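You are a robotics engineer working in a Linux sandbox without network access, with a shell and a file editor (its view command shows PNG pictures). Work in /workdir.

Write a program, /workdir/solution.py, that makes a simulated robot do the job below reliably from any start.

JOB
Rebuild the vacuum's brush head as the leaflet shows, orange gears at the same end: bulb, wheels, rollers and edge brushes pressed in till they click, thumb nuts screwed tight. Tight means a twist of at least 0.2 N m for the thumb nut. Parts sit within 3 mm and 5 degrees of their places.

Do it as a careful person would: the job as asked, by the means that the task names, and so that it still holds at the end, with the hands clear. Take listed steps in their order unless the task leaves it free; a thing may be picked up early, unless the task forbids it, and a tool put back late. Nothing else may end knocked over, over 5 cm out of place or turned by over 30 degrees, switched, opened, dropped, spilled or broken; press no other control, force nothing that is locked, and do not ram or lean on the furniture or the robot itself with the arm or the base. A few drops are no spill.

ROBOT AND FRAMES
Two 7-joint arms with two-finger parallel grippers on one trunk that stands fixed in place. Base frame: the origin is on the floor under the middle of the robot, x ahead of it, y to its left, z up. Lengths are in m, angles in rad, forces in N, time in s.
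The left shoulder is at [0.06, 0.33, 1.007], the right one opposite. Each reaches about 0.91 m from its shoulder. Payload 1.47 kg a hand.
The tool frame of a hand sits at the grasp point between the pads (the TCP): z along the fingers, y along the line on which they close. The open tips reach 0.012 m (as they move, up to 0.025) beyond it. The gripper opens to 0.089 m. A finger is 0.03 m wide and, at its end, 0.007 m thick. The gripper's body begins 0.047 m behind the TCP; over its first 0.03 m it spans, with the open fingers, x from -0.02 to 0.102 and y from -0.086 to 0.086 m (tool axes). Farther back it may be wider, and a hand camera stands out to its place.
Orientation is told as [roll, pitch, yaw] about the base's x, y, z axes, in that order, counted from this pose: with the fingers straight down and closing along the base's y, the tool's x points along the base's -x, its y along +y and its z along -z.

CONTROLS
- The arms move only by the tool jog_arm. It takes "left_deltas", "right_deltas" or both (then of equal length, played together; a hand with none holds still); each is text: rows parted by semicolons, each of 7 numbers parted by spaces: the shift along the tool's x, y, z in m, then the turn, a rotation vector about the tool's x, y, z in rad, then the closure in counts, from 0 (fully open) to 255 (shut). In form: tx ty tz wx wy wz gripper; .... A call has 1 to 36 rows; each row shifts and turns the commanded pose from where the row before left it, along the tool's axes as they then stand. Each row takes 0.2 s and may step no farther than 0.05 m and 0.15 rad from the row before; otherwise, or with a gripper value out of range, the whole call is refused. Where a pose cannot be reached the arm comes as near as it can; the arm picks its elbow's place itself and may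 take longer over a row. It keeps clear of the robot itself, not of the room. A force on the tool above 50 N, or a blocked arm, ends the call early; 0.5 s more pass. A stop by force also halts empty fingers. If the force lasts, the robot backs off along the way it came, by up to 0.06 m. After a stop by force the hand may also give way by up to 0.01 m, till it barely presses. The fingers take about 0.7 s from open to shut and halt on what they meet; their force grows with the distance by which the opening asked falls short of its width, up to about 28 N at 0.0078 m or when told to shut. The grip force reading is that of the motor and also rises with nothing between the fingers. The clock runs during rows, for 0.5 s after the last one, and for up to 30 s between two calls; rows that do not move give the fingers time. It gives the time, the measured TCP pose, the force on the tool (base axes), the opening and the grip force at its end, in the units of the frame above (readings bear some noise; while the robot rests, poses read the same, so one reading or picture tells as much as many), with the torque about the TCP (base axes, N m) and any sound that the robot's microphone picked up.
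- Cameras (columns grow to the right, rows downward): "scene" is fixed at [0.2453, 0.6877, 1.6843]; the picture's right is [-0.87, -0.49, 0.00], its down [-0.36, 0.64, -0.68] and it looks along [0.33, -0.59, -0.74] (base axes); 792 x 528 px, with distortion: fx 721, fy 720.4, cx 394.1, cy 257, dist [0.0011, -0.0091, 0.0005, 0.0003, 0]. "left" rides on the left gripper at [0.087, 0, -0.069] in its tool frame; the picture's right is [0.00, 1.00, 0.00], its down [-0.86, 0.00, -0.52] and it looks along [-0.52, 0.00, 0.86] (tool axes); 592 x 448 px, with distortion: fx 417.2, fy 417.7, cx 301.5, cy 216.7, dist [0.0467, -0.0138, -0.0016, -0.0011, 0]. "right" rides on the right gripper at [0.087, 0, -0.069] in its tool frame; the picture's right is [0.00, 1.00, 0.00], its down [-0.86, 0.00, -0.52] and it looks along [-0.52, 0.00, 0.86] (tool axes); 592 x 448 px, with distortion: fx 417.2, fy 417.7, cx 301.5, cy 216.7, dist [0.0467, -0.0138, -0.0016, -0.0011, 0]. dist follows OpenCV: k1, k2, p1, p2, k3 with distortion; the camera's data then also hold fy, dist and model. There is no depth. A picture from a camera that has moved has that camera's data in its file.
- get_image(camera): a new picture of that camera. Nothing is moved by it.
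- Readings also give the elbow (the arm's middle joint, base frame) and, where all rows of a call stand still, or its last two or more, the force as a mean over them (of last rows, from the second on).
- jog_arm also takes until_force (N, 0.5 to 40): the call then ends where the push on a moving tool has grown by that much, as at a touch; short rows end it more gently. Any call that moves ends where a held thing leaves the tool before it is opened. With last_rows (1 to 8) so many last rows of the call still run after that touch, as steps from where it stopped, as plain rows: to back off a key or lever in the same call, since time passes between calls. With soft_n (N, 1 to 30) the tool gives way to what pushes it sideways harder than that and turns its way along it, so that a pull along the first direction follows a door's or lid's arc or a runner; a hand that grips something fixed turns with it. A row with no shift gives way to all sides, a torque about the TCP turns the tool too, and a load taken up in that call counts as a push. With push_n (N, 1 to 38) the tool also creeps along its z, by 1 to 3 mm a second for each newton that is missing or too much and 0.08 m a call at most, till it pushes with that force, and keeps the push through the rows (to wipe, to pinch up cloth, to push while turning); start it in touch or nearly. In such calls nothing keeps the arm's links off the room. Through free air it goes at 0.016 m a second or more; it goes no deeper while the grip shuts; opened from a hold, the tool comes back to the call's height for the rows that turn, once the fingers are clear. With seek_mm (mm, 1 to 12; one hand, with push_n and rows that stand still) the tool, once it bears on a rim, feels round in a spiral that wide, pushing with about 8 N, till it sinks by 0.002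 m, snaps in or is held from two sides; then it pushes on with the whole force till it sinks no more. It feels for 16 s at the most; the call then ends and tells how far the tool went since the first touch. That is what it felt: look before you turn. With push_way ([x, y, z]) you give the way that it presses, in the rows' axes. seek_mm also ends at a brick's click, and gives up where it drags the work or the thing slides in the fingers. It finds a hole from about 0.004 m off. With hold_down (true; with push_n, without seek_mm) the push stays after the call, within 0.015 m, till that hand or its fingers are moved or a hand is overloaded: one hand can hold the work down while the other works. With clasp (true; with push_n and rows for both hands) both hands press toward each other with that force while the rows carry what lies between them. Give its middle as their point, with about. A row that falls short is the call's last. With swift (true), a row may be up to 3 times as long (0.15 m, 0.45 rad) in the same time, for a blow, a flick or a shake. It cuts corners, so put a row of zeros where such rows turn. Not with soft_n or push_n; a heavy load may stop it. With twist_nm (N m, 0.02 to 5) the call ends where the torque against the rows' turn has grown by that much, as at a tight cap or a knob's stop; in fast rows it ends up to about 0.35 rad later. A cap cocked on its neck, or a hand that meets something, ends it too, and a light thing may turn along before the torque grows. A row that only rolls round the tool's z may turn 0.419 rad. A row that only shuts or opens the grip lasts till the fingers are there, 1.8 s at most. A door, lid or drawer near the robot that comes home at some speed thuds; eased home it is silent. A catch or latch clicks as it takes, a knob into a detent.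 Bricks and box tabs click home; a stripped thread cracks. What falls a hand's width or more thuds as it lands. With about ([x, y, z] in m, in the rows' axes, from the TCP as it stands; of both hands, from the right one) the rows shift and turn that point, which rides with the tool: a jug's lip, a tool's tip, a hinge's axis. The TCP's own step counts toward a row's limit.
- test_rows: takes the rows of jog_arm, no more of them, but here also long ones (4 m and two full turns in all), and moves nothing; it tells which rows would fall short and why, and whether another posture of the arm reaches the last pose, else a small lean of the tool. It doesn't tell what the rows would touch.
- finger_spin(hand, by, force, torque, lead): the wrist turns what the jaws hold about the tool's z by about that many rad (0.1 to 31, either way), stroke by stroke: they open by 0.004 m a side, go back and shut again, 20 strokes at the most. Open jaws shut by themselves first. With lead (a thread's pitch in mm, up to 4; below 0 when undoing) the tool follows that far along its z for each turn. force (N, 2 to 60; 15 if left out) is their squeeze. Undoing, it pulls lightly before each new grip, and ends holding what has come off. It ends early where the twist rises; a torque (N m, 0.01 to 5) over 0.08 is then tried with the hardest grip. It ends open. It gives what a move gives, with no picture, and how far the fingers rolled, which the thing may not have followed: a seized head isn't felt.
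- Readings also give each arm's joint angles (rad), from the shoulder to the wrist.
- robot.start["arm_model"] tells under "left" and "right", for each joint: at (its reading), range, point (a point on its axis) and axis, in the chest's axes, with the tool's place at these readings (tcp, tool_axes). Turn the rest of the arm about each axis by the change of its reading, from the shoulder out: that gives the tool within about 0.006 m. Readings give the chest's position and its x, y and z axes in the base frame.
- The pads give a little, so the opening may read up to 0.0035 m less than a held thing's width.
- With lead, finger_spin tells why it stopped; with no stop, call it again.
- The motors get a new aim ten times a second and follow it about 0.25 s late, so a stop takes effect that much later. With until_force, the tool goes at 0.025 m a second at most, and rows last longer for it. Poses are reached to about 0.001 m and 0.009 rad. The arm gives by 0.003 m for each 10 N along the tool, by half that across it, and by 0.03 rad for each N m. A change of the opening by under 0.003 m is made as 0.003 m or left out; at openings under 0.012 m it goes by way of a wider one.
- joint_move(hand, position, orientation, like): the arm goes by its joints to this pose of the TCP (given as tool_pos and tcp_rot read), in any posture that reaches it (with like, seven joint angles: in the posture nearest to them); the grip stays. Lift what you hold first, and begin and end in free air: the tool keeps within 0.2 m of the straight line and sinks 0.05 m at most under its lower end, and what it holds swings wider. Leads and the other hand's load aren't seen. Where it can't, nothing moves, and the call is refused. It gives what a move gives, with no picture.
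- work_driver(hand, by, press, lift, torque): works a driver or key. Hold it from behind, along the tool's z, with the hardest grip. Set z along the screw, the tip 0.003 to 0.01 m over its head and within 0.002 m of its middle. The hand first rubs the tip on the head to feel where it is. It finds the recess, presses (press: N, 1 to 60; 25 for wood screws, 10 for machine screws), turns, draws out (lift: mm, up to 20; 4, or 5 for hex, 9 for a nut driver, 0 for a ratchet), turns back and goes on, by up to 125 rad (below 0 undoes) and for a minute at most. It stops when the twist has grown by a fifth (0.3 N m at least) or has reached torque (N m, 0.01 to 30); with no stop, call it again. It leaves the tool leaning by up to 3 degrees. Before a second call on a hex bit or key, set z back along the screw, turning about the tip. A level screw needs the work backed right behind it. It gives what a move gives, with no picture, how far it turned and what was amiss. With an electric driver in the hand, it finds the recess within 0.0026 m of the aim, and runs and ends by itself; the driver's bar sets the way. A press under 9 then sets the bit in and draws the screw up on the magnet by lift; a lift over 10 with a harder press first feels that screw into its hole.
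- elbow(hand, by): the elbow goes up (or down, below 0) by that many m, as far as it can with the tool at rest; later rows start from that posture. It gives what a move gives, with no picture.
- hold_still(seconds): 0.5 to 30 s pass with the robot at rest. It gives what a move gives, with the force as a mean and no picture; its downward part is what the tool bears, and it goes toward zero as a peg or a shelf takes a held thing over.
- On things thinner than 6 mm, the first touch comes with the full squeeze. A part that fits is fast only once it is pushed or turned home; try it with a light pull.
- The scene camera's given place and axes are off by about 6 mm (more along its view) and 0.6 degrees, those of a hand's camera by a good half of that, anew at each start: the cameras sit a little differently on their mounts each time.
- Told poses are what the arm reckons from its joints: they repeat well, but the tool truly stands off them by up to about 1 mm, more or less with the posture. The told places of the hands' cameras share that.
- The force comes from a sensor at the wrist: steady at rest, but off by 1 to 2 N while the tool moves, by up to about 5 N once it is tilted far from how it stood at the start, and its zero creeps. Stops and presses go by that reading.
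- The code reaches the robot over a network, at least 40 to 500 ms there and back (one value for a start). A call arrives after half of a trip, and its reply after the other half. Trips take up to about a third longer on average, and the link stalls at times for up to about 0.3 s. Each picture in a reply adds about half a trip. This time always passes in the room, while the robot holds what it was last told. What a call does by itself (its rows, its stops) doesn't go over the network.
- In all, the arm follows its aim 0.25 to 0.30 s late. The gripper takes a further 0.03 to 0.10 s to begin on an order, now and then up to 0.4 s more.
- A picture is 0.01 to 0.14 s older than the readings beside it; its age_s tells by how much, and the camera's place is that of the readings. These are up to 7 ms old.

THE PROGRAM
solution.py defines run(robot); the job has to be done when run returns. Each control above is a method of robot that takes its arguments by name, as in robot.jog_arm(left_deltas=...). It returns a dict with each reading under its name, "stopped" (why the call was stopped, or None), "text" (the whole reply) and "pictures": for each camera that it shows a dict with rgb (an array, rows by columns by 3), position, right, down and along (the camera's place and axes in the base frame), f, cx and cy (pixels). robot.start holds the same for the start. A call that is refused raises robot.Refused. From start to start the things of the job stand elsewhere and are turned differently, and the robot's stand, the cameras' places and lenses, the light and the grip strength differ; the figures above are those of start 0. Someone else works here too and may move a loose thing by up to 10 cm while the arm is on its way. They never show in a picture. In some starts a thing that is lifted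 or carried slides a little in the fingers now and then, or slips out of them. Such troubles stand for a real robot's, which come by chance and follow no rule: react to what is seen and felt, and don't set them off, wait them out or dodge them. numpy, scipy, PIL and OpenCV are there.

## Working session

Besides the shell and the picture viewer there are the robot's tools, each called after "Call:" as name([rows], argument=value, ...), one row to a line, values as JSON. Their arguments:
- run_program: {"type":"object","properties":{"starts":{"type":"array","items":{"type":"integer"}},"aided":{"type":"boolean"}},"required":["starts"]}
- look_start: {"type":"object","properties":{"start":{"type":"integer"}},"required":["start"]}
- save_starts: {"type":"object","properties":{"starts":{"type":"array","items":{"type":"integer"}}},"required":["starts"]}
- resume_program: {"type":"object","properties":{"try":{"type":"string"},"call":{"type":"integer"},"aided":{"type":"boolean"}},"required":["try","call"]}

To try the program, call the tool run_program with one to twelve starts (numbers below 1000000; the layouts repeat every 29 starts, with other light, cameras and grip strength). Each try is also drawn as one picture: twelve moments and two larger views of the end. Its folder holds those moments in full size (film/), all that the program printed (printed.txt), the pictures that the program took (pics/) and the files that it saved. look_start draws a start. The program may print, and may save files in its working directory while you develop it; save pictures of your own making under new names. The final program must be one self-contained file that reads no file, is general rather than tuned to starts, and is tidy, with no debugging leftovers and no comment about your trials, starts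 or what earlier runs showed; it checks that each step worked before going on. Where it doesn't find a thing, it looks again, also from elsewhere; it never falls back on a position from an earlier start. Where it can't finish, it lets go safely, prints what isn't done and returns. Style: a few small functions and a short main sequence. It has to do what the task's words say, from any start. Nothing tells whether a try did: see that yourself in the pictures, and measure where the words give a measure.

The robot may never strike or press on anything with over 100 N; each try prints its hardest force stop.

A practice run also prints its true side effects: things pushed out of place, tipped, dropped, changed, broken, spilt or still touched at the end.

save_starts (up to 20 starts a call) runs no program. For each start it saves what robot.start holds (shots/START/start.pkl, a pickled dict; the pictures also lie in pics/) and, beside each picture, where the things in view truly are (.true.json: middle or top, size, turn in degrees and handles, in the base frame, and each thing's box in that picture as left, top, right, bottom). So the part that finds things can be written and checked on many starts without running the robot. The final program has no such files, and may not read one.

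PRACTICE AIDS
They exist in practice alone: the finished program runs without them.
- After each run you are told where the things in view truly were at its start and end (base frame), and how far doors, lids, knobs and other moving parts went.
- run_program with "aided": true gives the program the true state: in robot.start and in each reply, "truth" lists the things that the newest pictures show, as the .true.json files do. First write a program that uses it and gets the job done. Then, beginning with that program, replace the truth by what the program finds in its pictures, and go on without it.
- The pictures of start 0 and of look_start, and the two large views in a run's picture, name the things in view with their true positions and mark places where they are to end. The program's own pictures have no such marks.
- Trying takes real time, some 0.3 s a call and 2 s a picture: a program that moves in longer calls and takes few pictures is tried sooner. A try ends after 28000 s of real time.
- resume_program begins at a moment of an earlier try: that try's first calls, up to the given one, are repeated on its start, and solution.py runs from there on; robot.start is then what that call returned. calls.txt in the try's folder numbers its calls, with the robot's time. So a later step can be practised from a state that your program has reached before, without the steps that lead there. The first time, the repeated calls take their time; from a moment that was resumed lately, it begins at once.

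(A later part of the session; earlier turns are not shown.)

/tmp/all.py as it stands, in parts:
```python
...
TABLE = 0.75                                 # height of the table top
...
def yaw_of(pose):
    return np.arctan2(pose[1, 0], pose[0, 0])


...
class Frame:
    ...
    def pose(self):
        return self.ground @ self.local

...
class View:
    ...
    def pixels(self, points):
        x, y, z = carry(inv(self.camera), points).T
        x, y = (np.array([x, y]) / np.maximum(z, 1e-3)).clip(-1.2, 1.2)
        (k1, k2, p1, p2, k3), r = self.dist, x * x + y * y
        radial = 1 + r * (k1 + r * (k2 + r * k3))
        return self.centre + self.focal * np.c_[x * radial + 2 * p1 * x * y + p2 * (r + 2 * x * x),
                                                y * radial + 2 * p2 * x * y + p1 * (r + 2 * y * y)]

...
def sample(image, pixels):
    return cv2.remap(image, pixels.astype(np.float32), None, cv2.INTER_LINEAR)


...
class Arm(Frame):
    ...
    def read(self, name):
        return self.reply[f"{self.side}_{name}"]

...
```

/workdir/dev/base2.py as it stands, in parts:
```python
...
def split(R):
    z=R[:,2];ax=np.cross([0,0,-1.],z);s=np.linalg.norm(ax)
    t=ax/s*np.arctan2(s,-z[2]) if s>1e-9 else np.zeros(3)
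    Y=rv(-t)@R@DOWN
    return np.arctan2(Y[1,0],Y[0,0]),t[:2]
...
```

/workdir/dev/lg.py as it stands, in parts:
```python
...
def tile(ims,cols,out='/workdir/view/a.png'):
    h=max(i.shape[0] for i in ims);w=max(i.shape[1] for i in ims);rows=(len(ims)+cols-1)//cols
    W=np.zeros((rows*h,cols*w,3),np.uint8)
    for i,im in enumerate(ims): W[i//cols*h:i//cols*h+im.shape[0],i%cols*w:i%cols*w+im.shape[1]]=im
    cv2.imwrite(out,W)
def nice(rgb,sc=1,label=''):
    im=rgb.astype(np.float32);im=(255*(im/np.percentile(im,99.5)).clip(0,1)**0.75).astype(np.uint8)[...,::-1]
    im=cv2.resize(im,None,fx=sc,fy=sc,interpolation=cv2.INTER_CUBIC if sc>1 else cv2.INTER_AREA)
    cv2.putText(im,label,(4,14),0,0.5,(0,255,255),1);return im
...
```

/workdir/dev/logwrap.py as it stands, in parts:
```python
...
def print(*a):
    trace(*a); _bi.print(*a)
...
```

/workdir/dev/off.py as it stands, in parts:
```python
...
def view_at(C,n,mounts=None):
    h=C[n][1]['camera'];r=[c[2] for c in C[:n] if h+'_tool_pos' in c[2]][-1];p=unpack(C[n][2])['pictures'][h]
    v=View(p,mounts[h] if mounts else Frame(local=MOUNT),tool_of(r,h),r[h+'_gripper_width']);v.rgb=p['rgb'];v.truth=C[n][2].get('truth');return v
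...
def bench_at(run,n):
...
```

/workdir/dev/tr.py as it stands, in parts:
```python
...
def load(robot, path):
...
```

```bash
cd /workdir; cat dev/tr.py dev/logwrap.py dev/e1.py dev/off.py dev/s.sh dev/lg.py dev/ed.py; cat /tmp/r2.py; ls runs; ls runs/* | head -80
```

```text
# ---- development only: tracing and checkpoints
def _wrap(cls, name, fmt):
    f = getattr(cls, name) if cls else globals()[name]
    def g(*a, **k):
        r = f(*a, **k); trace('    ' + name, fmt(r, *a, **k)); return r
    setattr(cls, name, g) if cls else globals().__setitem__(name, g)
def _show(P):
    s = steps(P); return np.round(np.r_[s[:3] * 1e3, np.degrees(s[3:])], 1).tolist()
def _true(p):
    T = [t for t in _TRUTH[0] or [] if p.name.split()[-1] in t['name'] and 'tray' not in t['name']]
    if not T: return ''
    t = min(T, key=lambda t: np.linalg.norm(t['centre'] - p.pose[:3, 3]))
    return 'true %s yaw %s tilt %s' % (np.round((t['centre'] - p.pose[:3, 3]) * 1e3, 1).tolist(), t['yaw'], t['tilt'])
_TRUTH = [None]
_wrap(Bench, 'match', lambda r, s, v, t, st, sp, sw: '%s span %.3f -> %.2f %s' % (t.name, sp, r, _show(inv(t.seat.pose) @ t.pose) + ['SEAT'] if hasattr(t, 'seat') and t.base is t.seat.base and not t.loose else _show(t.local)) if sp != 0.018 else '.')
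_wrap(Bench, 'calibrate', lambda r, s, a: (r, _show(inv(MOUNT) @ a.mount.local), _show(s.shell.local)))
_wrap(None, 'inspect', lambda r, b, p, tol: '%s %s' % (p.name, _true(p)))
_wrap(Bench, 'confirm', lambda r, s, v, p: '%s %s %.2f seat %.1f' % (p.name, r, support(v, [p], s.known, False), 1e3 * apart(p.pose, p.seat.pose)[0]))
_wrap(Bench, 'locate', lambda r, s, v, p: '%s local %s %s' % (p.name, _show(p.local), _true(p)))
_wrap(None, 'next_move', lambda r, b, p: '=== NO PLAN' if r is None else '=== %s %s %s grasp %s open %s %s' % (p.name, r.arm.side, tuple(r.grip), _show(r.grasp @ DOWN), np.round(r.openings, 3), '' if r.site is p.seat else 'SPARE %s' % _show(r.site.local)))
def _frames(b): return [b.table, b.shell, *b.trays, *b.parts, *b.arms, *[a.mount for a in b.arms], *[p.seat for p in b.parts]]
def save(b, tag=''):
    F = _frames(b); ix = lambda f: None if f is None else [i for i, g in enumerate(F) if g is f][0]
    r = b.arms[0].robot
    st = dict(frames=[(ix(f.base), f.local, getattr(f, 'loose', None)) for f in F], known=[ix(f) for f in b.known],
              arms=[(a.aim, a.closure) for a in b.arms], start={k: v for k, v in _START[0].items() if k != 'pictures'},
              extra={k: v for k, v in b.__dict__.items() if k in ('edge', 'origins')})
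    _pk.dump(st, open('state%d.pkl' % r._n, 'wb')); trace('--- state', r._n, tag)
_START = [None]
def load(robot, path):
    st = _pk.load(open(path, 'rb')); now = robot.start; robot.start = _START[0] = st['start']; b = Bench(robot); F = _frames(b)
    for f, (base, local, loose) in zip(F[:-len(b.parts)], st['frames']):
        f.base, f.local = None if base is None else F[base], local
        if loose is not None: f.loose = loose
    b.known = [F[i] for i in st['known']]; b.__dict__.update(st['extra']); robot._n = int(path.split('state')[-1][:-4])
    for a, (aim, cl) in zip(b.arms, st['arms']):
        a.aim, a.closure = aim, cl
        if a.side + '_tool_pos' in now: a.note(now)
        else: a.local = aim
    return b
_look = Arm.look
def _look2(s):
    v = _look(s)
    for p in _BENCH[0].parts:
        if p.base is s: trace('    held %s %s' % (p.name, _true(p)))
    return v
Arm.look = _look2
_wrap(None, 'lower', lambda r, p: '%s HIGH %.1f' % (p.name, r * 1e3))
_wrap(None, 'rub', lambda r, p, reach: '%s %.3f RUBBED %.1f' % (p.name, reach, height_of(p) * 1e3))
_wrap(Bench, 'rummage', lambda r, s, v, p, pt, sp: '%s %d views span %.3f -> %.2f %s' % (p.name, len(v), sp, r[0], _show(r[1])))
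_wrap(Bench, 'hunt', lambda r, s, p: '%s on %s %s %s' % (p.name, getattr(p.base, 'name', 'table'), _show(p.local), _true(p)))
_wrap(None, 'gauge', lambda r, b, p: '%s slid %s' % (p.name, _show(p.local @ p.plan.grasp)[:3]))
_tp = Bench.try_pose
def _tp2(s, v, p, pose):
    r = _tp(s, v, p, pose)
    if __import__('sys')._getframe(1).f_code.co_name == 'inspect' or __import__('sys')._getframe(2).f_code.co_name == 'inspect':
        trace('    seatfit %s %d views %.2f out %.1f' % (p.name, len(v), r[0], 1e3 * p.shape.distance(carry(inv(p.seat.pose) @ r[1], p.shape.skin)).max()), _show(inv(p.seat.pose) @ r[1])[:3])
    return r
Bench.try_pose = _tp2
_install = install
def install(b, part):
    save(b, part.name)
    try: return _install(b, part)
    except Exception as e:
        import traceback; print('DEV FAIL', part.name, repr(e)); trace(traceback.format_exc())
        if not isinstance(e, Trouble) or part is b.plate: raise
_ptb = put_trays_back
def put_trays_back(b, places):
    b.origins = places; save(b, 'trays'); _ptb(b, places)
_wrap(None, 'slide', lambda r, b, t, *a: '%s %s' % (t.name, _show(t.local)))
_BENCH = [None]
_binit = Bench.__init__
def _binit2(s, r): _binit(s, r); _BENCH[0] = s
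Bench.__init__ = _binit2
_sf = []
def snap(n):
    b = _BENCH[0]; F = _frames(b); ix = lambda f: None if f is None else [i for i, g in enumerate(F) if g is f][0]
    if not _sf: _sf.append(open('snaps.pkl', 'wb'))
    _pk.dump((n, dict(frames=[(ix(f.base), f.local, getattr(f, 'loose', None)) for f in F], known=[ix(f) for f in b.known], extra=dict(edge=b.edge))), _sf[0]); _sf[0].flush()


# ---- development only: log every call
import pickle as _pk, time as _tm, builtins as _bi
_tf = []
def trace(*a):
    if not _tf: _tf.append(open('trace.txt', 'w'))
    _bi.print(*a, file=_tf[0], flush=True)
def print(*a):
    trace(*a); _bi.print(*a)
class _Log:
    def __init__(s, r):
        s._r = r; s.start = r.start; s.Refused = r.Refused; s._n = 0; s._f = open('log.pkl', 'wb'); s._t = _tm.time()
        _pk.dump(('start', {}, s._pack(r.start)), s._f)
    def _pack(s, r):
        r = dict(r); P = {}
        for k, p in (r.get('pictures') or {}).items():
            P[k] = {**p, 'rgb': cv2.imencode('.png', p['rgb'])[1]}
        r['pictures'] = P
        return r
    def __getattr__(s, name):
        def call(**k):
            if s.__dict__.get('_last') == 'get_image': snap(s._n)
            s._last = name; r = getattr(s._r, name)(**k); s._n += 1
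            _pk.dump((name, k, s._pack(r)), s._f); s._f.flush()
            h = k.get('hand') or k.get('camera') or ('left' if 'left_deltas' in k else 'right')
            if name == 'get_image': _TRUTH[0] = r.get('truth'); trace('  #%d pic %s  real %.0f' % (s._n, h, _tm.time() - s._t)); return r
            ex = [(a, b) for a, b in r.items() if not a.startswith(('left_', 'right_', 'chest', 'text', 'truth', 'stopped', 'pictures', 'arm_model')) and a != 't' and 'allow' not in a]
            g = lambda n: r.get(h + '_' + n)
            if g('tool_pos') is None: trace('  #%d %s' % (s._n, name), r.get('text')); return r
            trace('  #%d t%.0f %s %s' % (s._n, r['t'], name[:5], h[0].upper()), {a: b for a, b in k.items() if 'deltas' not in a and a not in ('hand', 'position', 'orientation', 'like', 'push_way')} or '',
                  np.round(np.array(g('tool_pos')) * 1e3 - [0, 0, 750], 1).tolist(), np.round(np.degrees(g('tcp_rot')), 1).tolist(), 'F', g('wrist_force'), 'T', g('ft_torque'), 'w%.1f' % (g('gripper_width') * 1e3), 'f%.0f' % g('finger_force'),
                  'q3 %.2f' % g('joint angles')[2] if abs(g('joint angles')[2]) > 0.4 else '', (r['stopped'] or '').replace('the force on the tool changed by as much as was asked','FORCE').replace('stopped in ','')[:70], ex or '')
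            return r
        return call
_run = run
def run(robot):
    _START[0] = robot.start; _run(_Log(robot))
def tru(r, name):
    return [(np.round(np.array(t['centre']) * 1e3 - [0, 0, 750], 1).tolist(), t['yaw'], t['tilt']) for t in r.get('truth') or [] if name in t['name']]
def resumed(robot, path):
    b = load(robot, path)
    for a in b.arms:
        a.note(robot._r.start); a.aim = a.pose
        w = a.read('gripper_width'); a.closure = 255 if a.read('finger_force') > 10 else round(255 * np.clip(1 - w / 0.089, 0, 1))
    return b
# offline helpers: exec this
import sys,glob,time,json
sys.path.insert(0,'/workdir/dev')
from lg import *
for _f in sorted(glob.glob('/workdir/src/*.py')): exec(compile(open(_f).read(),_f,'exec'))
np.set_printoptions(precision=2,suppress=True,linewidth=200)
def tool_of(r,h): return shift(*r[h+'_tool_pos'])@turn(*Rotation.from_euler('xyz',r[h+'_tcp_rot']).as_rotvec())@DOWN
def view_at(C,n,mounts=None):
    h=C[n][1]['camera'];r=[c[2] for c in C[:n] if h+'_tool_pos' in c[2]][-1];p=unpack(C[n][2])['pictures'][h]
    v=View(p,mounts[h] if mounts else Frame(local=MOUNT),tool_of(r,h),r[h+'_gripper_width']);v.rgb=p['rgb'];v.truth=C[n][2].get('truth');return v
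def overlay(v,shown,scene=None,sc=1.5,label=''):
    im=nice(v.rgb,sc,label)
    for _,t,pts,n in traces([v],shown,scene or shown):
        for u in (v.pixels(carry(t.pose,pts))+0.5)*sc-0.5: cv2.circle(im,(int(u[0]*16),int(u[1]*16)),8,(255,0,255),-1,cv2.LINE_AA,4)
    return im
def show(P): s=steps(P);return np.r_[s[:3]*1e3,np.degrees(s[3:])]
import pickle
def bench_at(run,n):
    st=pickle.load(open(f'/workdir/runs/{run}/state{n}.pkl','rb'))
    class R: start=st['start']
    b=Bench(R());F=[b.table, b.shell, *b.trays, *b.parts, *b.arms, *[a.mount for a in b.arms]]
    seats=[p.seat for p in b.parts]
    for f,(base,local,loose) in zip(F,st['frames']):
        f.base,f.local=None if base is None else F[base],local
        if loose is not None: f.loose=loose
    b.known=[F[i] for i in st['known']];b.__dict__.update(st['extra']);return b
def states(run): return sorted(int(f.split('state')[-1][:-4]) for f in glob.glob(f'/workdir/runs/{run}/state*.pkl'))
_RUNS={}
def snap_at(run,n,b=None):
    """bench as believed after picture n, and that view"""
    if run not in _RUNS: _RUNS[run]=calls(f'/workdir/runs/{run}/log.pkl'),dict(calls(f'/workdir/runs/{run}/snaps.pkl'))
    C,S=_RUNS[run];st=S[n];off=0
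    if 'arm_model' in C[0][2] and C[0][2]['t']==0: start=C[0][2]
    else: start=pickle.load(open('/workdir/runs/017_start3/state33.pkl','rb'))['start'];off=min(S)-[c[0] for c in C].index('get_image')
    class R: pass
    R.start=start
    b=b or Bench(R());F=[b.table, b.shell, *b.trays, *b.parts, *b.arms, *[a.mount for a in b.arms]]
    for f,(base,local,loose) in zip(F,st['frames']):
        f.base,f.local=None if base is None else F[base],local
        if loose is not None: f.loose=loose
    b.known=[F[i] for i in st['known']];b.__dict__.update(st['extra'])
    return b,view_at(C,n-off,{a.side:a.mount for a in b.arms})
s () 
{ 
    awk -v a=$2 -v b=$3 '/^  #/{n=substr($1,2)+0} n>=a&&n<=b' runs/$1/trace.txt | sed 's/; the commanded pose is now the measured one//; s/ real [0-9]*//' | cut -c1-${4:-190}
}
import pickle,cv2,numpy as np,glob,sys
def calls(run):
    out=[];f=open(glob.glob(f'/workdir/runs/{run}*/log.pkl')[0] if not run.startswith('/') else run,'rb')
    while True:
        try: out.append(pickle.load(f))
        except (EOFError,pickle.UnpicklingError): return out
def unpack(r):
    return {**r,'pictures':{k:{**p,'rgb':cv2.imdecode(p['rgb'],1)} for k,p in r['pictures'].items()}}
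def tile(ims,cols,out='/workdir/view/a.png'):
    h=max(i.shape[0] for i in ims);w=max(i.shape[1] for i in ims);rows=(len(ims)+cols-1)//cols
    W=np.zeros((rows*h,cols*w,3),np.uint8)
    for i,im in enumerate(ims): W[i//cols*h:i//cols*h+im.shape[0],i%cols*w:i%cols*w+im.shape[1]]=im
    cv2.imwrite(out,W)
def nice(rgb,sc=1,label=''):
    im=rgb.astype(np.float32);im=(255*(im/np.percentile(im,99.5)).clip(0,1)**0.75).astype(np.uint8)[...,::-1]
    im=cv2.resize(im,None,fx=sc,fy=sc,interpolation=cv2.INTER_CUBIC if sc>1 else cv2.INTER_AREA)
    cv2.putText(im,label,(4,14),0,0.5,(0,255,255),1);return im
if __name__=='__main__':  # lg.py cols scale run:n,n,n ...
    ims=[]
    for a in sys.argv[3:]:
        run,ns=a.split(':');C=calls(run+'/' if 'start' in run else run) if False else calls('/workdir/runs/'+run+'/log.pkl')
        for n in ns.split(','):
            for k,p in unpack(C[int(n)][2])['pictures'].items(): ims.append(nice(p['rgb'],float(sys.argv[2])*592/p['rgb'].shape[1],f'{run} #{n} {k}'))
    tile(ims,int(sys.argv[1]))
def sub(p,*pairs):
    s=open(p).read()
    for a,b in pairs:
        assert s.count(a)==1,(p,a,s.count(a)); s=s.replace(a,b)
    open(p,'w').write(s)
def between(p,a,b,new):
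    s=open(p).read();i=s.index(a);j=s.index(b,i+1) if b else len(s);open(p,'w').write(s[:i]+new+s[j:])
exec(open('/workdir/dev/off.py').read())
for run in sorted(glob.glob('/workdir/runs/0[12][1289]_*')):
    run=run.split('/')[-1]
    if not glob.glob(f'/workdir/runs/{run}/state33.pkl'): continue
    b=bench_at(run,33);C=calls(f'/workdir/runs/{run}/log.pkl') if 0 else None
    f=open(f'/workdir/runs/{run}/log.pkl','rb');C=[pickle.load(f) for _ in range(13)]
    V=[view_at(C,n,{a.side:a.mount for a in b.arms}) for n in (4,6,11,9)]
    print(run,round(b.edge,3),[round(b.front_edge(v),3) for v in V],[round(t.pose[0,3],3) for t in b.trays])
002_start1
004_start0
005_start0
006_start0
007_start1
007_start10
007_start2
007_start3
007_start4
007_start5
007_start6
007_start7
008_start0
008_start10
008_start3
008_start5
009_start0
010_start0
010_start3
011_start3
012_start3
013_start0
013_start1
013_start2
013_start4
014_start0
015_start0
016_start0
017_start0
017_start1
017_start10
017_start3
018_start101
018_start102
018_start103
018_start104
019_start121
019_start124
019_start127
019_start137
021_start201
021_start202
021_start203
021_start204
022_start292
022_start294
022_start295
022_start296
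runs/002_start1:
pics

runs/004_start0:
blue.pkl
blue.png
blueb.pkl
blueb.png
bluec.pkl
bluec.png
blued.pkl
blued.png
bluee.pkl
bluee.png
calls.txt
film
film.png
grey.pkl
grey.png
greyb.pkl
greyb.png
greyc.pkl
greyc.png
greyd.pkl
greyd.png
greye.pkl
greye.png
leaf0.pkl
leaf0.png
leaf1.pkl
leaf1.png
leaf2.pkl
leaf2.png
leaf3.pkl
leaf3.png
leaf4.pkl
leaf4.png
leaf5.pkl
leaf5.png
leaf6.pkl
leaf6.png
pics
printed.txt
shell.pkl
shell.png
shellb.pkl
shellb.png
shellc.pkl
shellc.png
solution.py

runs/005_start0:
calls.txt
film
film.png
grip0.pkl
grip0.png
grip120.pkl
grip120.png
grip200.pkl
grip200.png
grip255.pkl
grip255.png
pics
printed.txt
rim0.pkl
rim0.png
rim1.pkl
rim1.png
rim2.pkl
rim2.png
solution.py

runs/006_start0:
blue00.pkl
blue00.png
blue01.pkl
blue01.png
blue02.pkl
blue02.png
```

```bash
cd /workdir; cat > /tmp/le.py <<'E'
exec(open('/workdir/dev/off.py').read())
ims=[]
for run in sorted(glob.glob('/workdir/runs/0[12][1289]_*')):
    run=run.split('/')[-1]
    if not glob.glob(f'/workdir/runs/{run}/state33.pkl'): continue
    b=bench_at(run,33)
    f=open(f'/workdir/runs/{run}/log.pkl','rb');C=[pickle.load(f) for _ in range(13)]
    v=view_at(C,4,{a.side:a.mount for a in b.arms})
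    xs=np.arange(0.92,0.40,-0.002);ys=np.arange(0.75,0.1,-0.002)
    G=np.array([v.pixels([(x,y,TABLE) for y in ys]) for x in xs])
    im=nice(sample(v.rgb,G),1,run)
    for y in (0.4,0.5,0.6): 
        j=int((0.75-y)/0.002);im[-12:,j]=(0,0,255)
    ims.append(im)
    print(run,round(b.edge,3),[np.round(t.pose[:2,3],3) for t in (*b.trays,b.shell)],[round(np.degrees(yaw_of(t.pose))) for t in (*b.trays,b.shell)])
tile(ims,4)
E
OMP_NUM_THREADS=1 timeout 500 python3 /tmp/le.py
```

```text
018_start101 0.482 [array([0.69, 0.43]), array([ 0.7 , -0.23]), array([0.7 , 0.06])] [-99, -91, -5]
018_start102 0.482 [array([0.69, 0.32]), array([ 0.69, -0.33]), array([0.62, 0.  ])] [-92, -89, -82]
018_start103 0.483 [array([0.69, 0.42]), array([ 0.7 , -0.21]), array([0.69, 0.14])] [-85, -88, -169]
018_start104 0.48 [array([0.69, 0.31]), array([ 0.69, -0.33]), array([ 0.67, -0.02])] [-97, -90, 158]
019_start121 0.482 [array([0.7 , 0.23]), array([ 0.7 , -0.42]), array([ 0.69, -0.1 ])] [-89, -94, 15]
019_start124 0.482 [array([0.69, 0.28]), array([ 0.69, -0.38]), array([ 0.68, -0.03])] [-86, -90, 168]
019_start127 0.479 [array([0.69, 0.36]), array([ 0.69, -0.28]), array([0.69, 0.06])] [-90, -91, 93]
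019_start137 0.484 [array([0.71, 0.41]), array([ 0.69, -0.24]), array([0.7 , 0.11])] [-89, -93, -85]
021_start201 0.534 [array([0.74, 0.23]), array([ 0.74, -0.43]), array([ 0.72, -0.1 ])] [-82, -89, -84]
021_start202 0.548 [array([0.74, 0.37]), array([ 0.74, -0.28]), array([0.71, 0.07])] [-88, -89, 179]
021_start203 0.482 [array([0.7 , 0.26]), array([ 0.69, -0.38]), array([ 0.7 , -0.04])] [-88, -90, -90]
021_start204 0.482 [array([0.7 , 0.42]), array([ 0.69, -0.23]), array([0.67, 0.1 ])] [-95, -86, -90]
022_start292 0.481 [array([0.71, 0.3 ]), array([ 0.69, -0.33]), array([0.69, 0.01])] [-88, -90, 19]
022_start294 0.531 [array([0.75, 0.24]), array([ 0.74, -0.43]), array([ 0.68, -0.09])] [-88, -91, -76]
022_start295 0.481 [array([0.7 , 0.23]), array([ 0.7 , -0.42]), array([ 0.69, -0.1 ])] [-89, -94, 15]
022_start296 0.472 [array([0.75, 0.25]), array([ 0.74, -0.38]), array([ 0.72, -0.05])] [-91, -89, -85]
```

View /workdir/view/a.png

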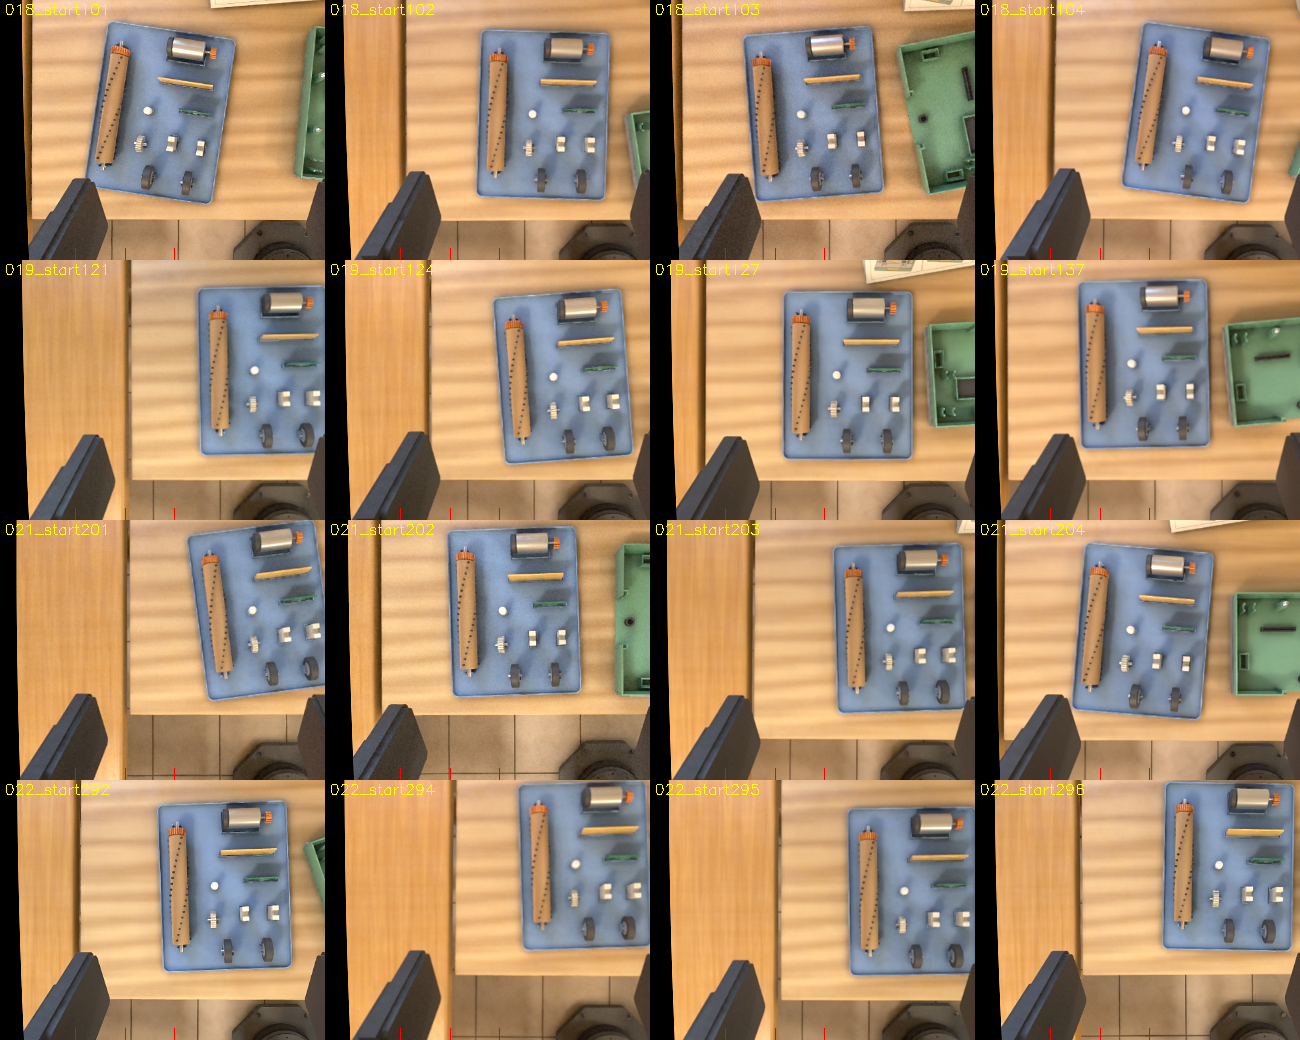

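```bash
cd /workdir; sed -e 's/view_at(C,4,/view_at(C,9,/; s/np.arange(0.75,0.1,-0.002)/np.arange(-0.1,-0.75,-0.002)/; s/for y in (0.4,0.5,0.6)/for y in (-0.4,-0.5,-0.6)/; s/int((0.75-y)/int((-0.1-y)/' /tmp/le.py > /tmp/le2.py; OMP_NUM_THREADS=1 timeout 500 python3 /tmp/le2.py >/dev/null && echo ok; python3 - <<'E'
import json,glob
for k in range(29):
    f=glob.glob(f'/workdir/shots/{k}/pics/*scene*.true.json')[0]
    T=json.load(open(f))
    T=T if isinstance(T,list) else T.get('things',T)
    print(k,[(t['name'][:12],[round(x,2) for x in t.get('centre',t.get('top',[0,0]))[:2]]) for t in T if 'tray' in t['name'] or 'shell' in t['name'] or 'leaf' in t['name']])
E
```

```text
ok
0 [('brush head s', [0.7, -0.04])]
1 [('brush head s', [0.67, 0.1])]
2 [('brush head s', [0.68, 0.01])]
3 [('brush head s', [0.74, 0.12])]
4 [('brush head s', [0.68, -0.09])]
5 [('brush head s', [0.69, -0.1])]
6 [('brush head s', [0.72, -0.05])]
7 [('brush head s', [0.68, 0.1])]
8 [('brush head s', [0.68, -0.03])]
9 [('brush head s', [0.67, 0.04])]
10 [('brush head s', [0.68, -0.02])]
11 [('brush head s', [0.69, 0.06])]
12 [('brush head s', [0.73, 0.1])]
13 [('brush head s', [0.71, 0.1])]
14 [('brush head s', [0.7, 0.06])]
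15 [('brush head s', [0.62, 0.0])]
16 [('brush head s', [0.69, 0.14])]
17 [('brush head s', [0.67, -0.02])]
18 [('brush head s', [0.68, 0.08])]
19 [('brush head s', [0.69, 0.01])]
20 [('brush head s', [0.67, -0.07])]
21 [('brush head s', [0.7, 0.11])]
22 [('brush head s', [0.72, 0.04])]
23 [('brush head s', [0.7, 0.01])]
24 [('brush head s', [0.7, -0.08])]
25 [('brush head s', [0.69, -0.06])]
26 [('brush head s', [0.7, 0.02])]
27 [('brush head s', [0.72, -0.1])]
28 [('brush head s', [0.71, 0.07])]
```

View /workdir/view/a.png

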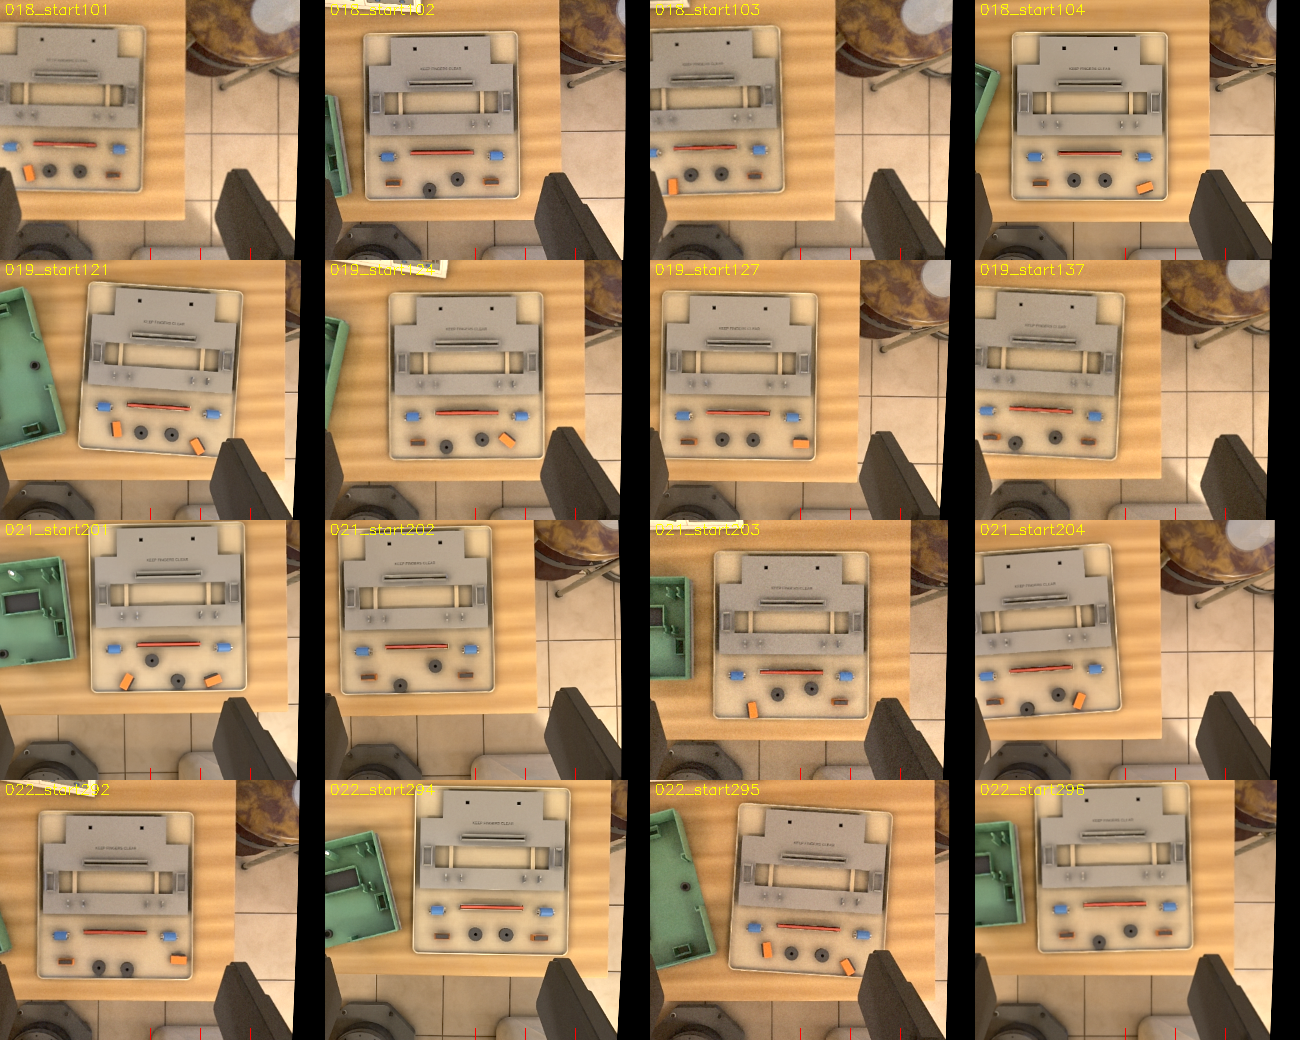

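```bash
cd /workdir; source dev/s.sh; grep -n -i "mishap\|DEV FAIL\|Stopped" runs/022_start294/trace.txt | cut -c1-150 | head -20; grep -n -i "mishap\|DEV FAIL\|Stopped" runs/022_start295/trace.txt | cut -c1-150| tail -8; s 022_start294 33 62 200
```

```text
427:Mishap: the lens would not go into its seat.
486:Mishap: the lens would not go into its seat.
545:Mishap: the lens would not go into its seat.
604:Mishap: the lens would not go into its seat.
677:Mishap: the lens would not go into its seat.
711:Mishap: the lens slipped out of the fingers.
791:Mishap: the left arm was stopped on its way: stopped in row 3 (left hand): the held thing left the tool; the commanded pose is now the measured on
883:Mishap: the drive tray would not slide into place.
919:Mishap: the left arm was stopped on its way: stopped in row 4 (left hand): the held thing left the tool; the commanded pose is now the measured on
1007:Mishap: the left arm was stopped on its way: stopped in row 4 (left hand): the held thing left the tool; the commanded pose is now the measured o
1043:Mishap: the left arm was stopped on its way: stopped in row 2 (left hand): the held thing left the tool; the commanded pose is now the measured o
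1068:Mishap: the left arm was stopped on its way: stopped in row 4 (left hand): the held thing left the tool; the commanded pose is now the measured o
1143:Mishap: the left arm was stopped on its way: stopped in row 3 (left hand): the held thing left the tool; the commanded pose is now the measured o
1168:Mishap: the left arm was stopped on its way: stopped in row 3 (left hand): the held thing left the tool; the commanded pose is now the measured o
1171:DEV FAIL lens Trouble('the lens could not be fitted')
1406:Mishap: the sole plate would not go into its seat.
1465:Mishap: the sole plate would not go into its seat.
1524:Mishap: the sole plate would not go into its seat.
1583:Mishap: the sole plate would not go into its seat.
1588:Mishap: no hand can get hold of the shell.
818:Mishap: the fingers did not get hold of the edge brush.
848:Mishap: the fingers did not get hold of the edge brush.
878:Mishap: the fingers did not get hold of the edge brush.
908:Mishap: the fingers did not get hold of the edge brush.
939:Mishap: the fingers did not get hold of the edge brush.
970:Mishap: the fingers did not get hold of the edge brush.
1000:Mishap: the fingers did not get hold of the edge brush.
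1265:Stopped: the drive tray would not slide into place.
  #33 pic left 
    match .
    match .
    match .
    match .
    match .
    match .
    match .
    match .
    match .
    match .
    match .
    match .
    match .
    match .
    match .
    match .
    match .
    match .
    match .
    match .
    match .
    match .
    match .
    match .
    calibrate (np.True_, [-1.2, -0.4, -0.9, -0.3, 0.1, 0.2], [677.5, -93.4, -2.1, 0.1, 0.1, -75.5])
    match drive tray span 0.250 -> 0.60 [748.8, 235.9, 0.5, 0.1, 0.0, -88.2]
    match sole tray span 0.250 -> 0.64 [737.6, -429.9, 0.4, -0.0, 0.0, -91.0]
    match sole plate span 0.250 -> 0.68 [0.5, 58.4, 12.4, 0.2, 0.1, 0.0]
    match thumb nut span 0.250 -> 0.83 [-29.6, -124.6, 10.0, -0.0, -0.0, 91.0]
    match thumb nut span 0.250 -> 0.80 [30.6, -124.6, 10.0, 0.0, -0.0, 91.0]
    match edge brush span 0.250 -> 0.57 [-94.6, -129.9, 13.3, 0.0, -0.0, -89.1]
    match edge brush span 0.250 -> 0.52 [95.4, -129.8, 13.3, 0.0, 0.0, -89.5]
--- state 33 circuit board
  #34 t132 jog_a L  [581.4, 317.3, 139.7] [0.0, 0.2, 91.8] F [0.0, 0.2, 0.5] T [-0.02, -0.01, 0.0] w60.1 f0   
  #35 pic left 
    match drive tray span 0.012 -> 0.71 [749.3, 233.1, -2.1, -0.1, -0.2, -88.2]
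  #36 t135 jog_a L  [582.6, 314.2, 64.5] [-0.1, 0.2, 91.9] F [0.0, 0.5, -0.2] T [-0.06, 0.0, -0.01] w17.9 f0   
  #37 t137 jog_a L {'until_force': 5} [582.8, 314.8, 30.3] [-0.2, 0.2, 91.8] F [0.1, 0.3, 0.4] T [-0.03, 0.0, -0.01] w17.9 f0   
  #38 t138 jog_a L  [582.8, 314.4, 30.5] [0.1, -0.2, 92.1] F [-0.6, 0.0, 1.0] T [-0.05, 0.05, 0.06] w2.9 f26   
  #39 t142 jog_a L  [466.9, 450.7, 30.5] [-0.1, 0.1, 89.6] F [0.4, -2.3, 0.2] T [-0.11, -0.08, -0.23] w3.1 f25   
  #40 t143 jog_a L  [466.5, 451.7, 30.8] [-0.1, 0.1, 90.1] F [0.0, 0.2, 0.1] T [-0.03, 0.0, 0.0] w17.9 f0   
  #41 t145 jog_a L  [466.5, 451.9, 141.0] [-0.1, 0.1, 90.0] F [-0.3, -0.2, 0.1] T [0.04, -0.05, 0.0] w17.9 f0   
  #42 t146 jog_a L  [466.8, 452.1, 141.0] [-0.2, 0.1, 90.0] F [-0.1, -0.4, 0.2] T [0.07, -0.02, 0.0] w60.1 f0   
  #43 pic left 
    match drive tray span 0.012 -> 0.71 [628.5, 361.9, -1.7, -0.0, -0.1, -91.0]
    slide drive tray [628.5, 361.9, -1.7, -0.0, -0.1, -91.0]
  #44 t152 jog_a L  [420.1, 419.0, 229.8] [-0.2, -0.1, -179.7] F [-0.1, 0.1, 0.0] T [-0.01, -0.04, -0.01] w60.1 f0   
  #45 t155 jog_a R  [574.4, -427.7, 140.5] [0.2, 0.0, 89.0] F [0.5, -0.1, 0.3] T [0.01, 0.07, 0.0] w60.1 f0   
  #46 pic right 
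    match sole tray span 0.012 -> 0.65 [739.3, -434.1, 0.3, -0.3, -0.1, -91.0]
  #47 t158 jog_a R  [576.0, -431.4, 65.5] [0.1, 0.0, 89.1] F [0.6, 0.4, 0.4] T [-0.07, 0.08, 0.0] w17.9 f0   
  #48 t160 jog_a R {'until_force': 5} [575.7, -430.9, 30.2] [0.1, 0.0, 89.1] F [0.4, 0.3, 0.1] T [-0.05, 0.05, 0.0] w17.9 f0   
  #49 t162 jog_a R  [575.6, -431.0, 30.2] [0.1, 0.0, 89.7] F [0.6, 0.5, 0.4] T [0.07, 0.08, 0.36] w3.1 f25   
  #50 t164 jog_a R  [513.4, -429.3, 30.2] [-0.1, 0.0, 89.7] F [2.1, 1.4, 0.1] T [-0.05, 0.05, 0.03] w2.9 f25   
  #51 t165 jog_a R  [513.3, -429.4, 30.2] [-0.1, 0.0, 89.7] F [0.8, 0.5, 0.3] T [-0.07, 0.11, 0.0] w17.9 f0   
  #52 t167 jog_a R  [512.6, -429.5, 140.8] [-0.1, 0.0, 89.7] F [0.5, 0.4, 0.5] T [-0.05, 0.07, 0.0] w17.9 f0   
  #53 t168 jog_a R  [512.6, -429.4, 140.7] [-0.1, 0.0, 89.7] F [0.6, 0.4, 0.5] T [-0.05, 0.08, 0.0] w60.1 f0   
  #54 pic right 
    match sole tray span 0.012 -> 0.65 [676.0, -433.6, 0.8, -0.2, -0.0, -91.2]
    slide sole tray [676.0, -433.6, 0.8, -0.2, -0.0, -91.2]
  #55 t174 jog_a R  [419.4, -419.6, 229.9] [0.0, 0.3, -179.9] F [0.4, 0.2, 0.3] T [-0.02, 0.06, 0.0] w60.1 f0   
  #56 t177 jog_a L  [616.0, 33.3, 164.3] [-0.4, 0.1, -165.3] F [0.1, 0.2, 0.5] T [0.0, 0.0, 0.0] w60.1 f0   
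  #57 pic left 
    match shell span 0.012 -> 0.59 [677.0, -92.4, -1.1, 0.0, -0.0, -75.6]
  #58 t180 jog_a L  [614.7, 32.9, 89.3] [0.1, -0.3, -166.0] F [-0.2, -0.2, -0.1] T [0.04, -0.04, 0.0] w17.9 f0   
  #59 t182 jog_a L {'until_force': 5} [615.0, 36.0, 55.3] [-0.2, 0.1, -165.5] F [-0.1, -0.1, 0.1] T [0.03, -0.02, 0.01] w17.9 f0   
  #60 t183 jog_a L  [615.1, 35.7, 55.6] [-0.1, 0.1, -165.4] F [0.3, -0.8, 0.0] T [0.0, -0.05, 0.07] w2.9 f25   
  #61 t187 jog_a L  [597.7, 199.9, 55.4] [0.3, 0.2, -179.8] F [0.2, -1.4, 2.0] T [0.0, -0.04, -0.01] w2.9 f26   
  #62 t188 jog_a L  [597.5, 199.5, 54.9] [0.2, 0.2, -179.8] F [-0.4, 0.0, 0.6] T [0.0, -0.08, 0.01] w17.9 f0   
```

```bash
cd /workdir; tail -60 runs/022_start295/trace.txt | cut -c1-210
```

```text
  #718 pic left  real 6089
    match drive tray span 0.012 -> 0.63 [629.0, 362.2, 0.0, -0.0, -0.0, -90.8]
  #719 t2205 jog_a L  [512.8, 487.5, 140.3] [0.0, 0.0, 179.1] F [-0.1, -0.6, 0.0] T [0.14, -0.04, -0.03] w60.0 f0   
  #720 pic left  real 6096
    match drive tray span 0.012 -> 0.62 [629.0, 362.1, 0.2, -0.0, -0.1, -91.0]
  #721 t2207 jog_a L  [513.8, 487.5, 65.7] [-0.1, 0.2, 179.1] F [0.2, -0.3, 0.3] T [0.1, -0.01, -0.04] w18.0 f0   
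  #722 t2209 jog_a L {'until_force': 5} [513.5, 487.0, 35.2] [-0.1, 0.1, 179.1] F [0.2, -0.5, 0.0] T [0.12, -0.02, -0.04] w17.6 f0  row 1 (left hand): FORCE; the commanded pose now lies on the row's lin 
  #723 t2211 jog_a L  [513.5, 487.4, 145.5] [-0.1, 0.1, 179.1] F [-0.5, -0.5, -0.3] T [0.13, -0.11, -0.05] w18.0 f0   
  #724 t2212 jog_a L  [513.5, 487.4, 145.1] [-0.1, 0.1, 179.1] F [-0.2, -0.5, 0.1] T [0.14, -0.06, -0.06] w60.0 f0   
  #725 pic left  real 6109
    match drive tray span 0.012 -> 0.63 [629.0, 362.7, 0.1, 0.0, -0.0, -90.8]
  #726 t2215 jog_a L  [512.5, 488.2, 139.8] [0.0, 0.0, 179.1] F [0.0, -0.5, -0.2] T [0.13, -0.02, -0.05] w60.0 f0   
  #727 pic left  real 6115
    match drive tray span 0.012 -> 0.63 [629.1, 362.5, 0.0, -0.0, -0.0, -90.7]
  #728 t2217 jog_a L  [513.2, 488.0, 65.8] [0.1, -0.2, 179.3] F [-0.3, -0.5, 0.0] T [0.13, -0.09, -0.03] w18.0 f0   
  #729 t2219 jog_a L {'until_force': 5} [512.5, 487.6, 35.2] [0.1, -0.2, 179.3] F [-0.6, -0.9, 0.5] T [0.14, -0.12, -0.04] w18.0 f0  row 1 (left hand): FORCE; the commanded pose now lies on the row's lin 
  #730 t2220 jog_a L  [512.9, 487.5, 145.5] [0.1, -0.1, 179.3] F [0.4, -0.4, -0.1] T [0.13, 0.04, -0.04] w18.0 f0   
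  #731 t2222 jog_a L  [512.8, 487.5, 145.4] [0.1, -0.1, 179.3] F [-0.2, -0.3, -0.2] T [0.11, -0.05, -0.04] w60.4 f0   
  #732 pic left  real 6127
    match drive tray span 0.012 -> 0.62 [628.9, 362.3, 0.0, -0.0, -0.1, -90.8]
  #733 t2224 jog_a L  [512.6, 487.2, 140.4] [-0.2, 0.2, 179.3] F [-0.3, -0.4, 0.5] T [0.12, -0.07, -0.04] w60.4 f0   
  #734 pic left  real 6135
    match drive tray span 0.012 -> 0.62 [628.9, 362.0, 0.1, -0.0, -0.0, -90.8]
  #735 t2227 jog_a L  [512.7, 487.0, 64.9] [0.1, 0.0, 179.3] F [-0.1, -0.4, -0.1] T [0.11, -0.05, -0.04] w18.4 f0   
  #736 t2229 jog_a L {'until_force': 5} [513.0, 487.2, 35.2] [0.0, 0.0, 179.3] F [-0.6, -0.7, 0.7] T [0.14, -0.1, -0.03] w18.4 f0  row 1 (left hand): FORCE; the commanded pose now lies on the row's lin 
  #737 t2230 jog_a L  [512.7, 487.0, 145.9] [0.0, 0.0, 179.3] F [-0.5, -0.6, -0.5] T [0.15, -0.1, -0.04] w18.4 f0   
  #738 t2231 jog_a L  [512.8, 487.1, 144.8] [0.0, 0.0, 179.3] F [-0.3, 0.1, -0.2] T [0.03, -0.07, -0.05] w60.0 f0   
  #739 pic left  real 6147
    match drive tray span 0.012 -> 0.63 [628.8, 362.3, 0.0, -0.0, -0.1, -90.9]
  #740 t2234 jog_a L  [512.6, 487.3, 140.6] [0.1, 0.0, 179.3] F [-0.3, -0.3, -0.1] T [0.1, -0.08, -0.04] w60.0 f0   
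  #741 pic left  real 6153
    match drive tray span 0.012 -> 0.63 [628.8, 362.3, 0.1, -0.0, -0.1, -91.0]
  #742 t2236 jog_a L  [513.5, 487.7, 65.5] [0.1, 0.0, 178.9] F [-0.3, -0.3, 0.1] T [0.11, -0.08, -0.03] w17.6 f0   
  #743 t2238 jog_a L {'until_force': 5} [513.2, 487.9, 35.2] [0.0, 0.0, 178.8] F [0.2, -0.7, 0.5] T [0.14, 0.01, -0.03] w17.6 f0  row 1 (left hand): FORCE; the commanded pose now lies on the row's lin 
  #744 t2240 jog_a L  [513.1, 487.3, 145.5] [0.0, 0.1, 178.8] F [-0.2, -0.8, -0.3] T [0.17, -0.05, -0.03] w17.6 f0   
  #745 t2241 jog_a L  [513.1, 487.4, 145.2] [0.0, 0.0, 178.8] F [-0.4, -0.5, 0.1] T [0.13, -0.1, -0.04] w59.6 f0   
  #746 pic left  real 6166
    match drive tray span 0.012 -> 0.63 [628.7, 362.3, -0.1, 0.0, -0.1, -90.8]
  #747 t2244 jog_a L  [512.4, 488.5, 140.1] [0.1, 0.0, 179.4] F [-0.1, -0.4, 0.0] T [0.12, -0.05, -0.05] w59.6 f0   
  #748 pic left  real 6173
    match drive tray span 0.012 -> 0.63 [628.8, 362.2, 0.0, -0.0, -0.1, -90.9]
  #749 t2246 jog_a L  [513.2, 487.5, 65.4] [0.0, 0.2, 179.3] F [-0.3, -0.4, 0.0] T [0.11, -0.08, -0.04] w17.6 f0   
  #750 t2248 jog_a L {'until_force': 5} [512.2, 487.5, 35.2] [0.0, 0.1, 178.8] F [-0.7, -0.6, 1.5] T [0.1, -0.04, -0.04] w17.6 f0  row 1 (left hand): FORCE; the commanded pose now lies on the row's lin 
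  #751 t2249 jog_a L  [513.7, 487.5, 145.0] [0.0, 0.2, 178.8] F [-0.3, -0.5, 0.3] T [0.13, -0.08, -0.04] w17.6 f0   
  #752 t2250 jog_a L  [513.8, 487.5, 145.3] [0.0, 0.2, 178.8] F [0.1, -0.5, 0.3] T [0.12, -0.01, -0.04] w60.0 f0   
  #753 pic left  real 6185
    match drive tray span 0.012 -> 0.62 [628.9, 362.3, 0.2, 0.0, -0.0, -90.8]
  #754 t2254 jog_a L  [513.4, 487.3, 140.1] [-0.4, -0.2, 179.3] F [-0.4, -0.2, 0.0] T [0.09, -0.08, -0.04] w60.0 f0   
  #755 pic left  real 6192
    match drive tray span 0.012 -> 0.63 [628.8, 362.2, -0.0, -0.0, -0.0, -90.8]
  #756 t2256 jog_a L  [512.5, 486.9, 65.3] [0.3, -0.1, 179.3] F [-0.3, -0.2, 0.1] T [0.06, -0.08, -0.04] w17.6 f0   
  #757 t2258 jog_a L {'until_force': 5} [512.7, 487.6, 35.4] [0.2, -0.1, 179.3] F [-0.4, -0.6, 0.4] T [0.14, -0.07, -0.04] w17.6 f0  row 1 (left hand): FORCE; the commanded pose now lies on the row's lin 
  #758 t2259 jog_a L  [512.8, 487.1, 145.7] [0.2, 0.0, 179.3] F [-0.3, -0.2, -0.3] T [0.07, -0.07, -0.04] w17.6 f0   
  #759 t2260 jog_a L  [512.8, 487.1, 145.4] [0.2, 0.0, 179.3] F [-0.2, -0.2, -0.2] T [0.09, -0.06, -0.05] w60.0 f0   
  #760 pic left  real 6206
    match drive tray span 0.012 -> 0.64 [628.9, 362.3, -0.1, 0.0, -0.1, -90.8]
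Stopped: the drive tray would not slide into place.
  #761 t2262 jog_a L  [512.2, 486.8, 194.6] [0.2, 0.0, 179.3] F [-0.4, -0.2, -0.6] T [0.08, -0.09, -0.04] w60.0 f0   
  #762 t2263 jog_a R  [420.0, -420.4, 227.8] [0.0, 0.2, 180.0] F [0.3, 0.1, 0.1] T [-0.03, 0.07, -0.05] w59.6 f0   
Not done: put the trays back.
```

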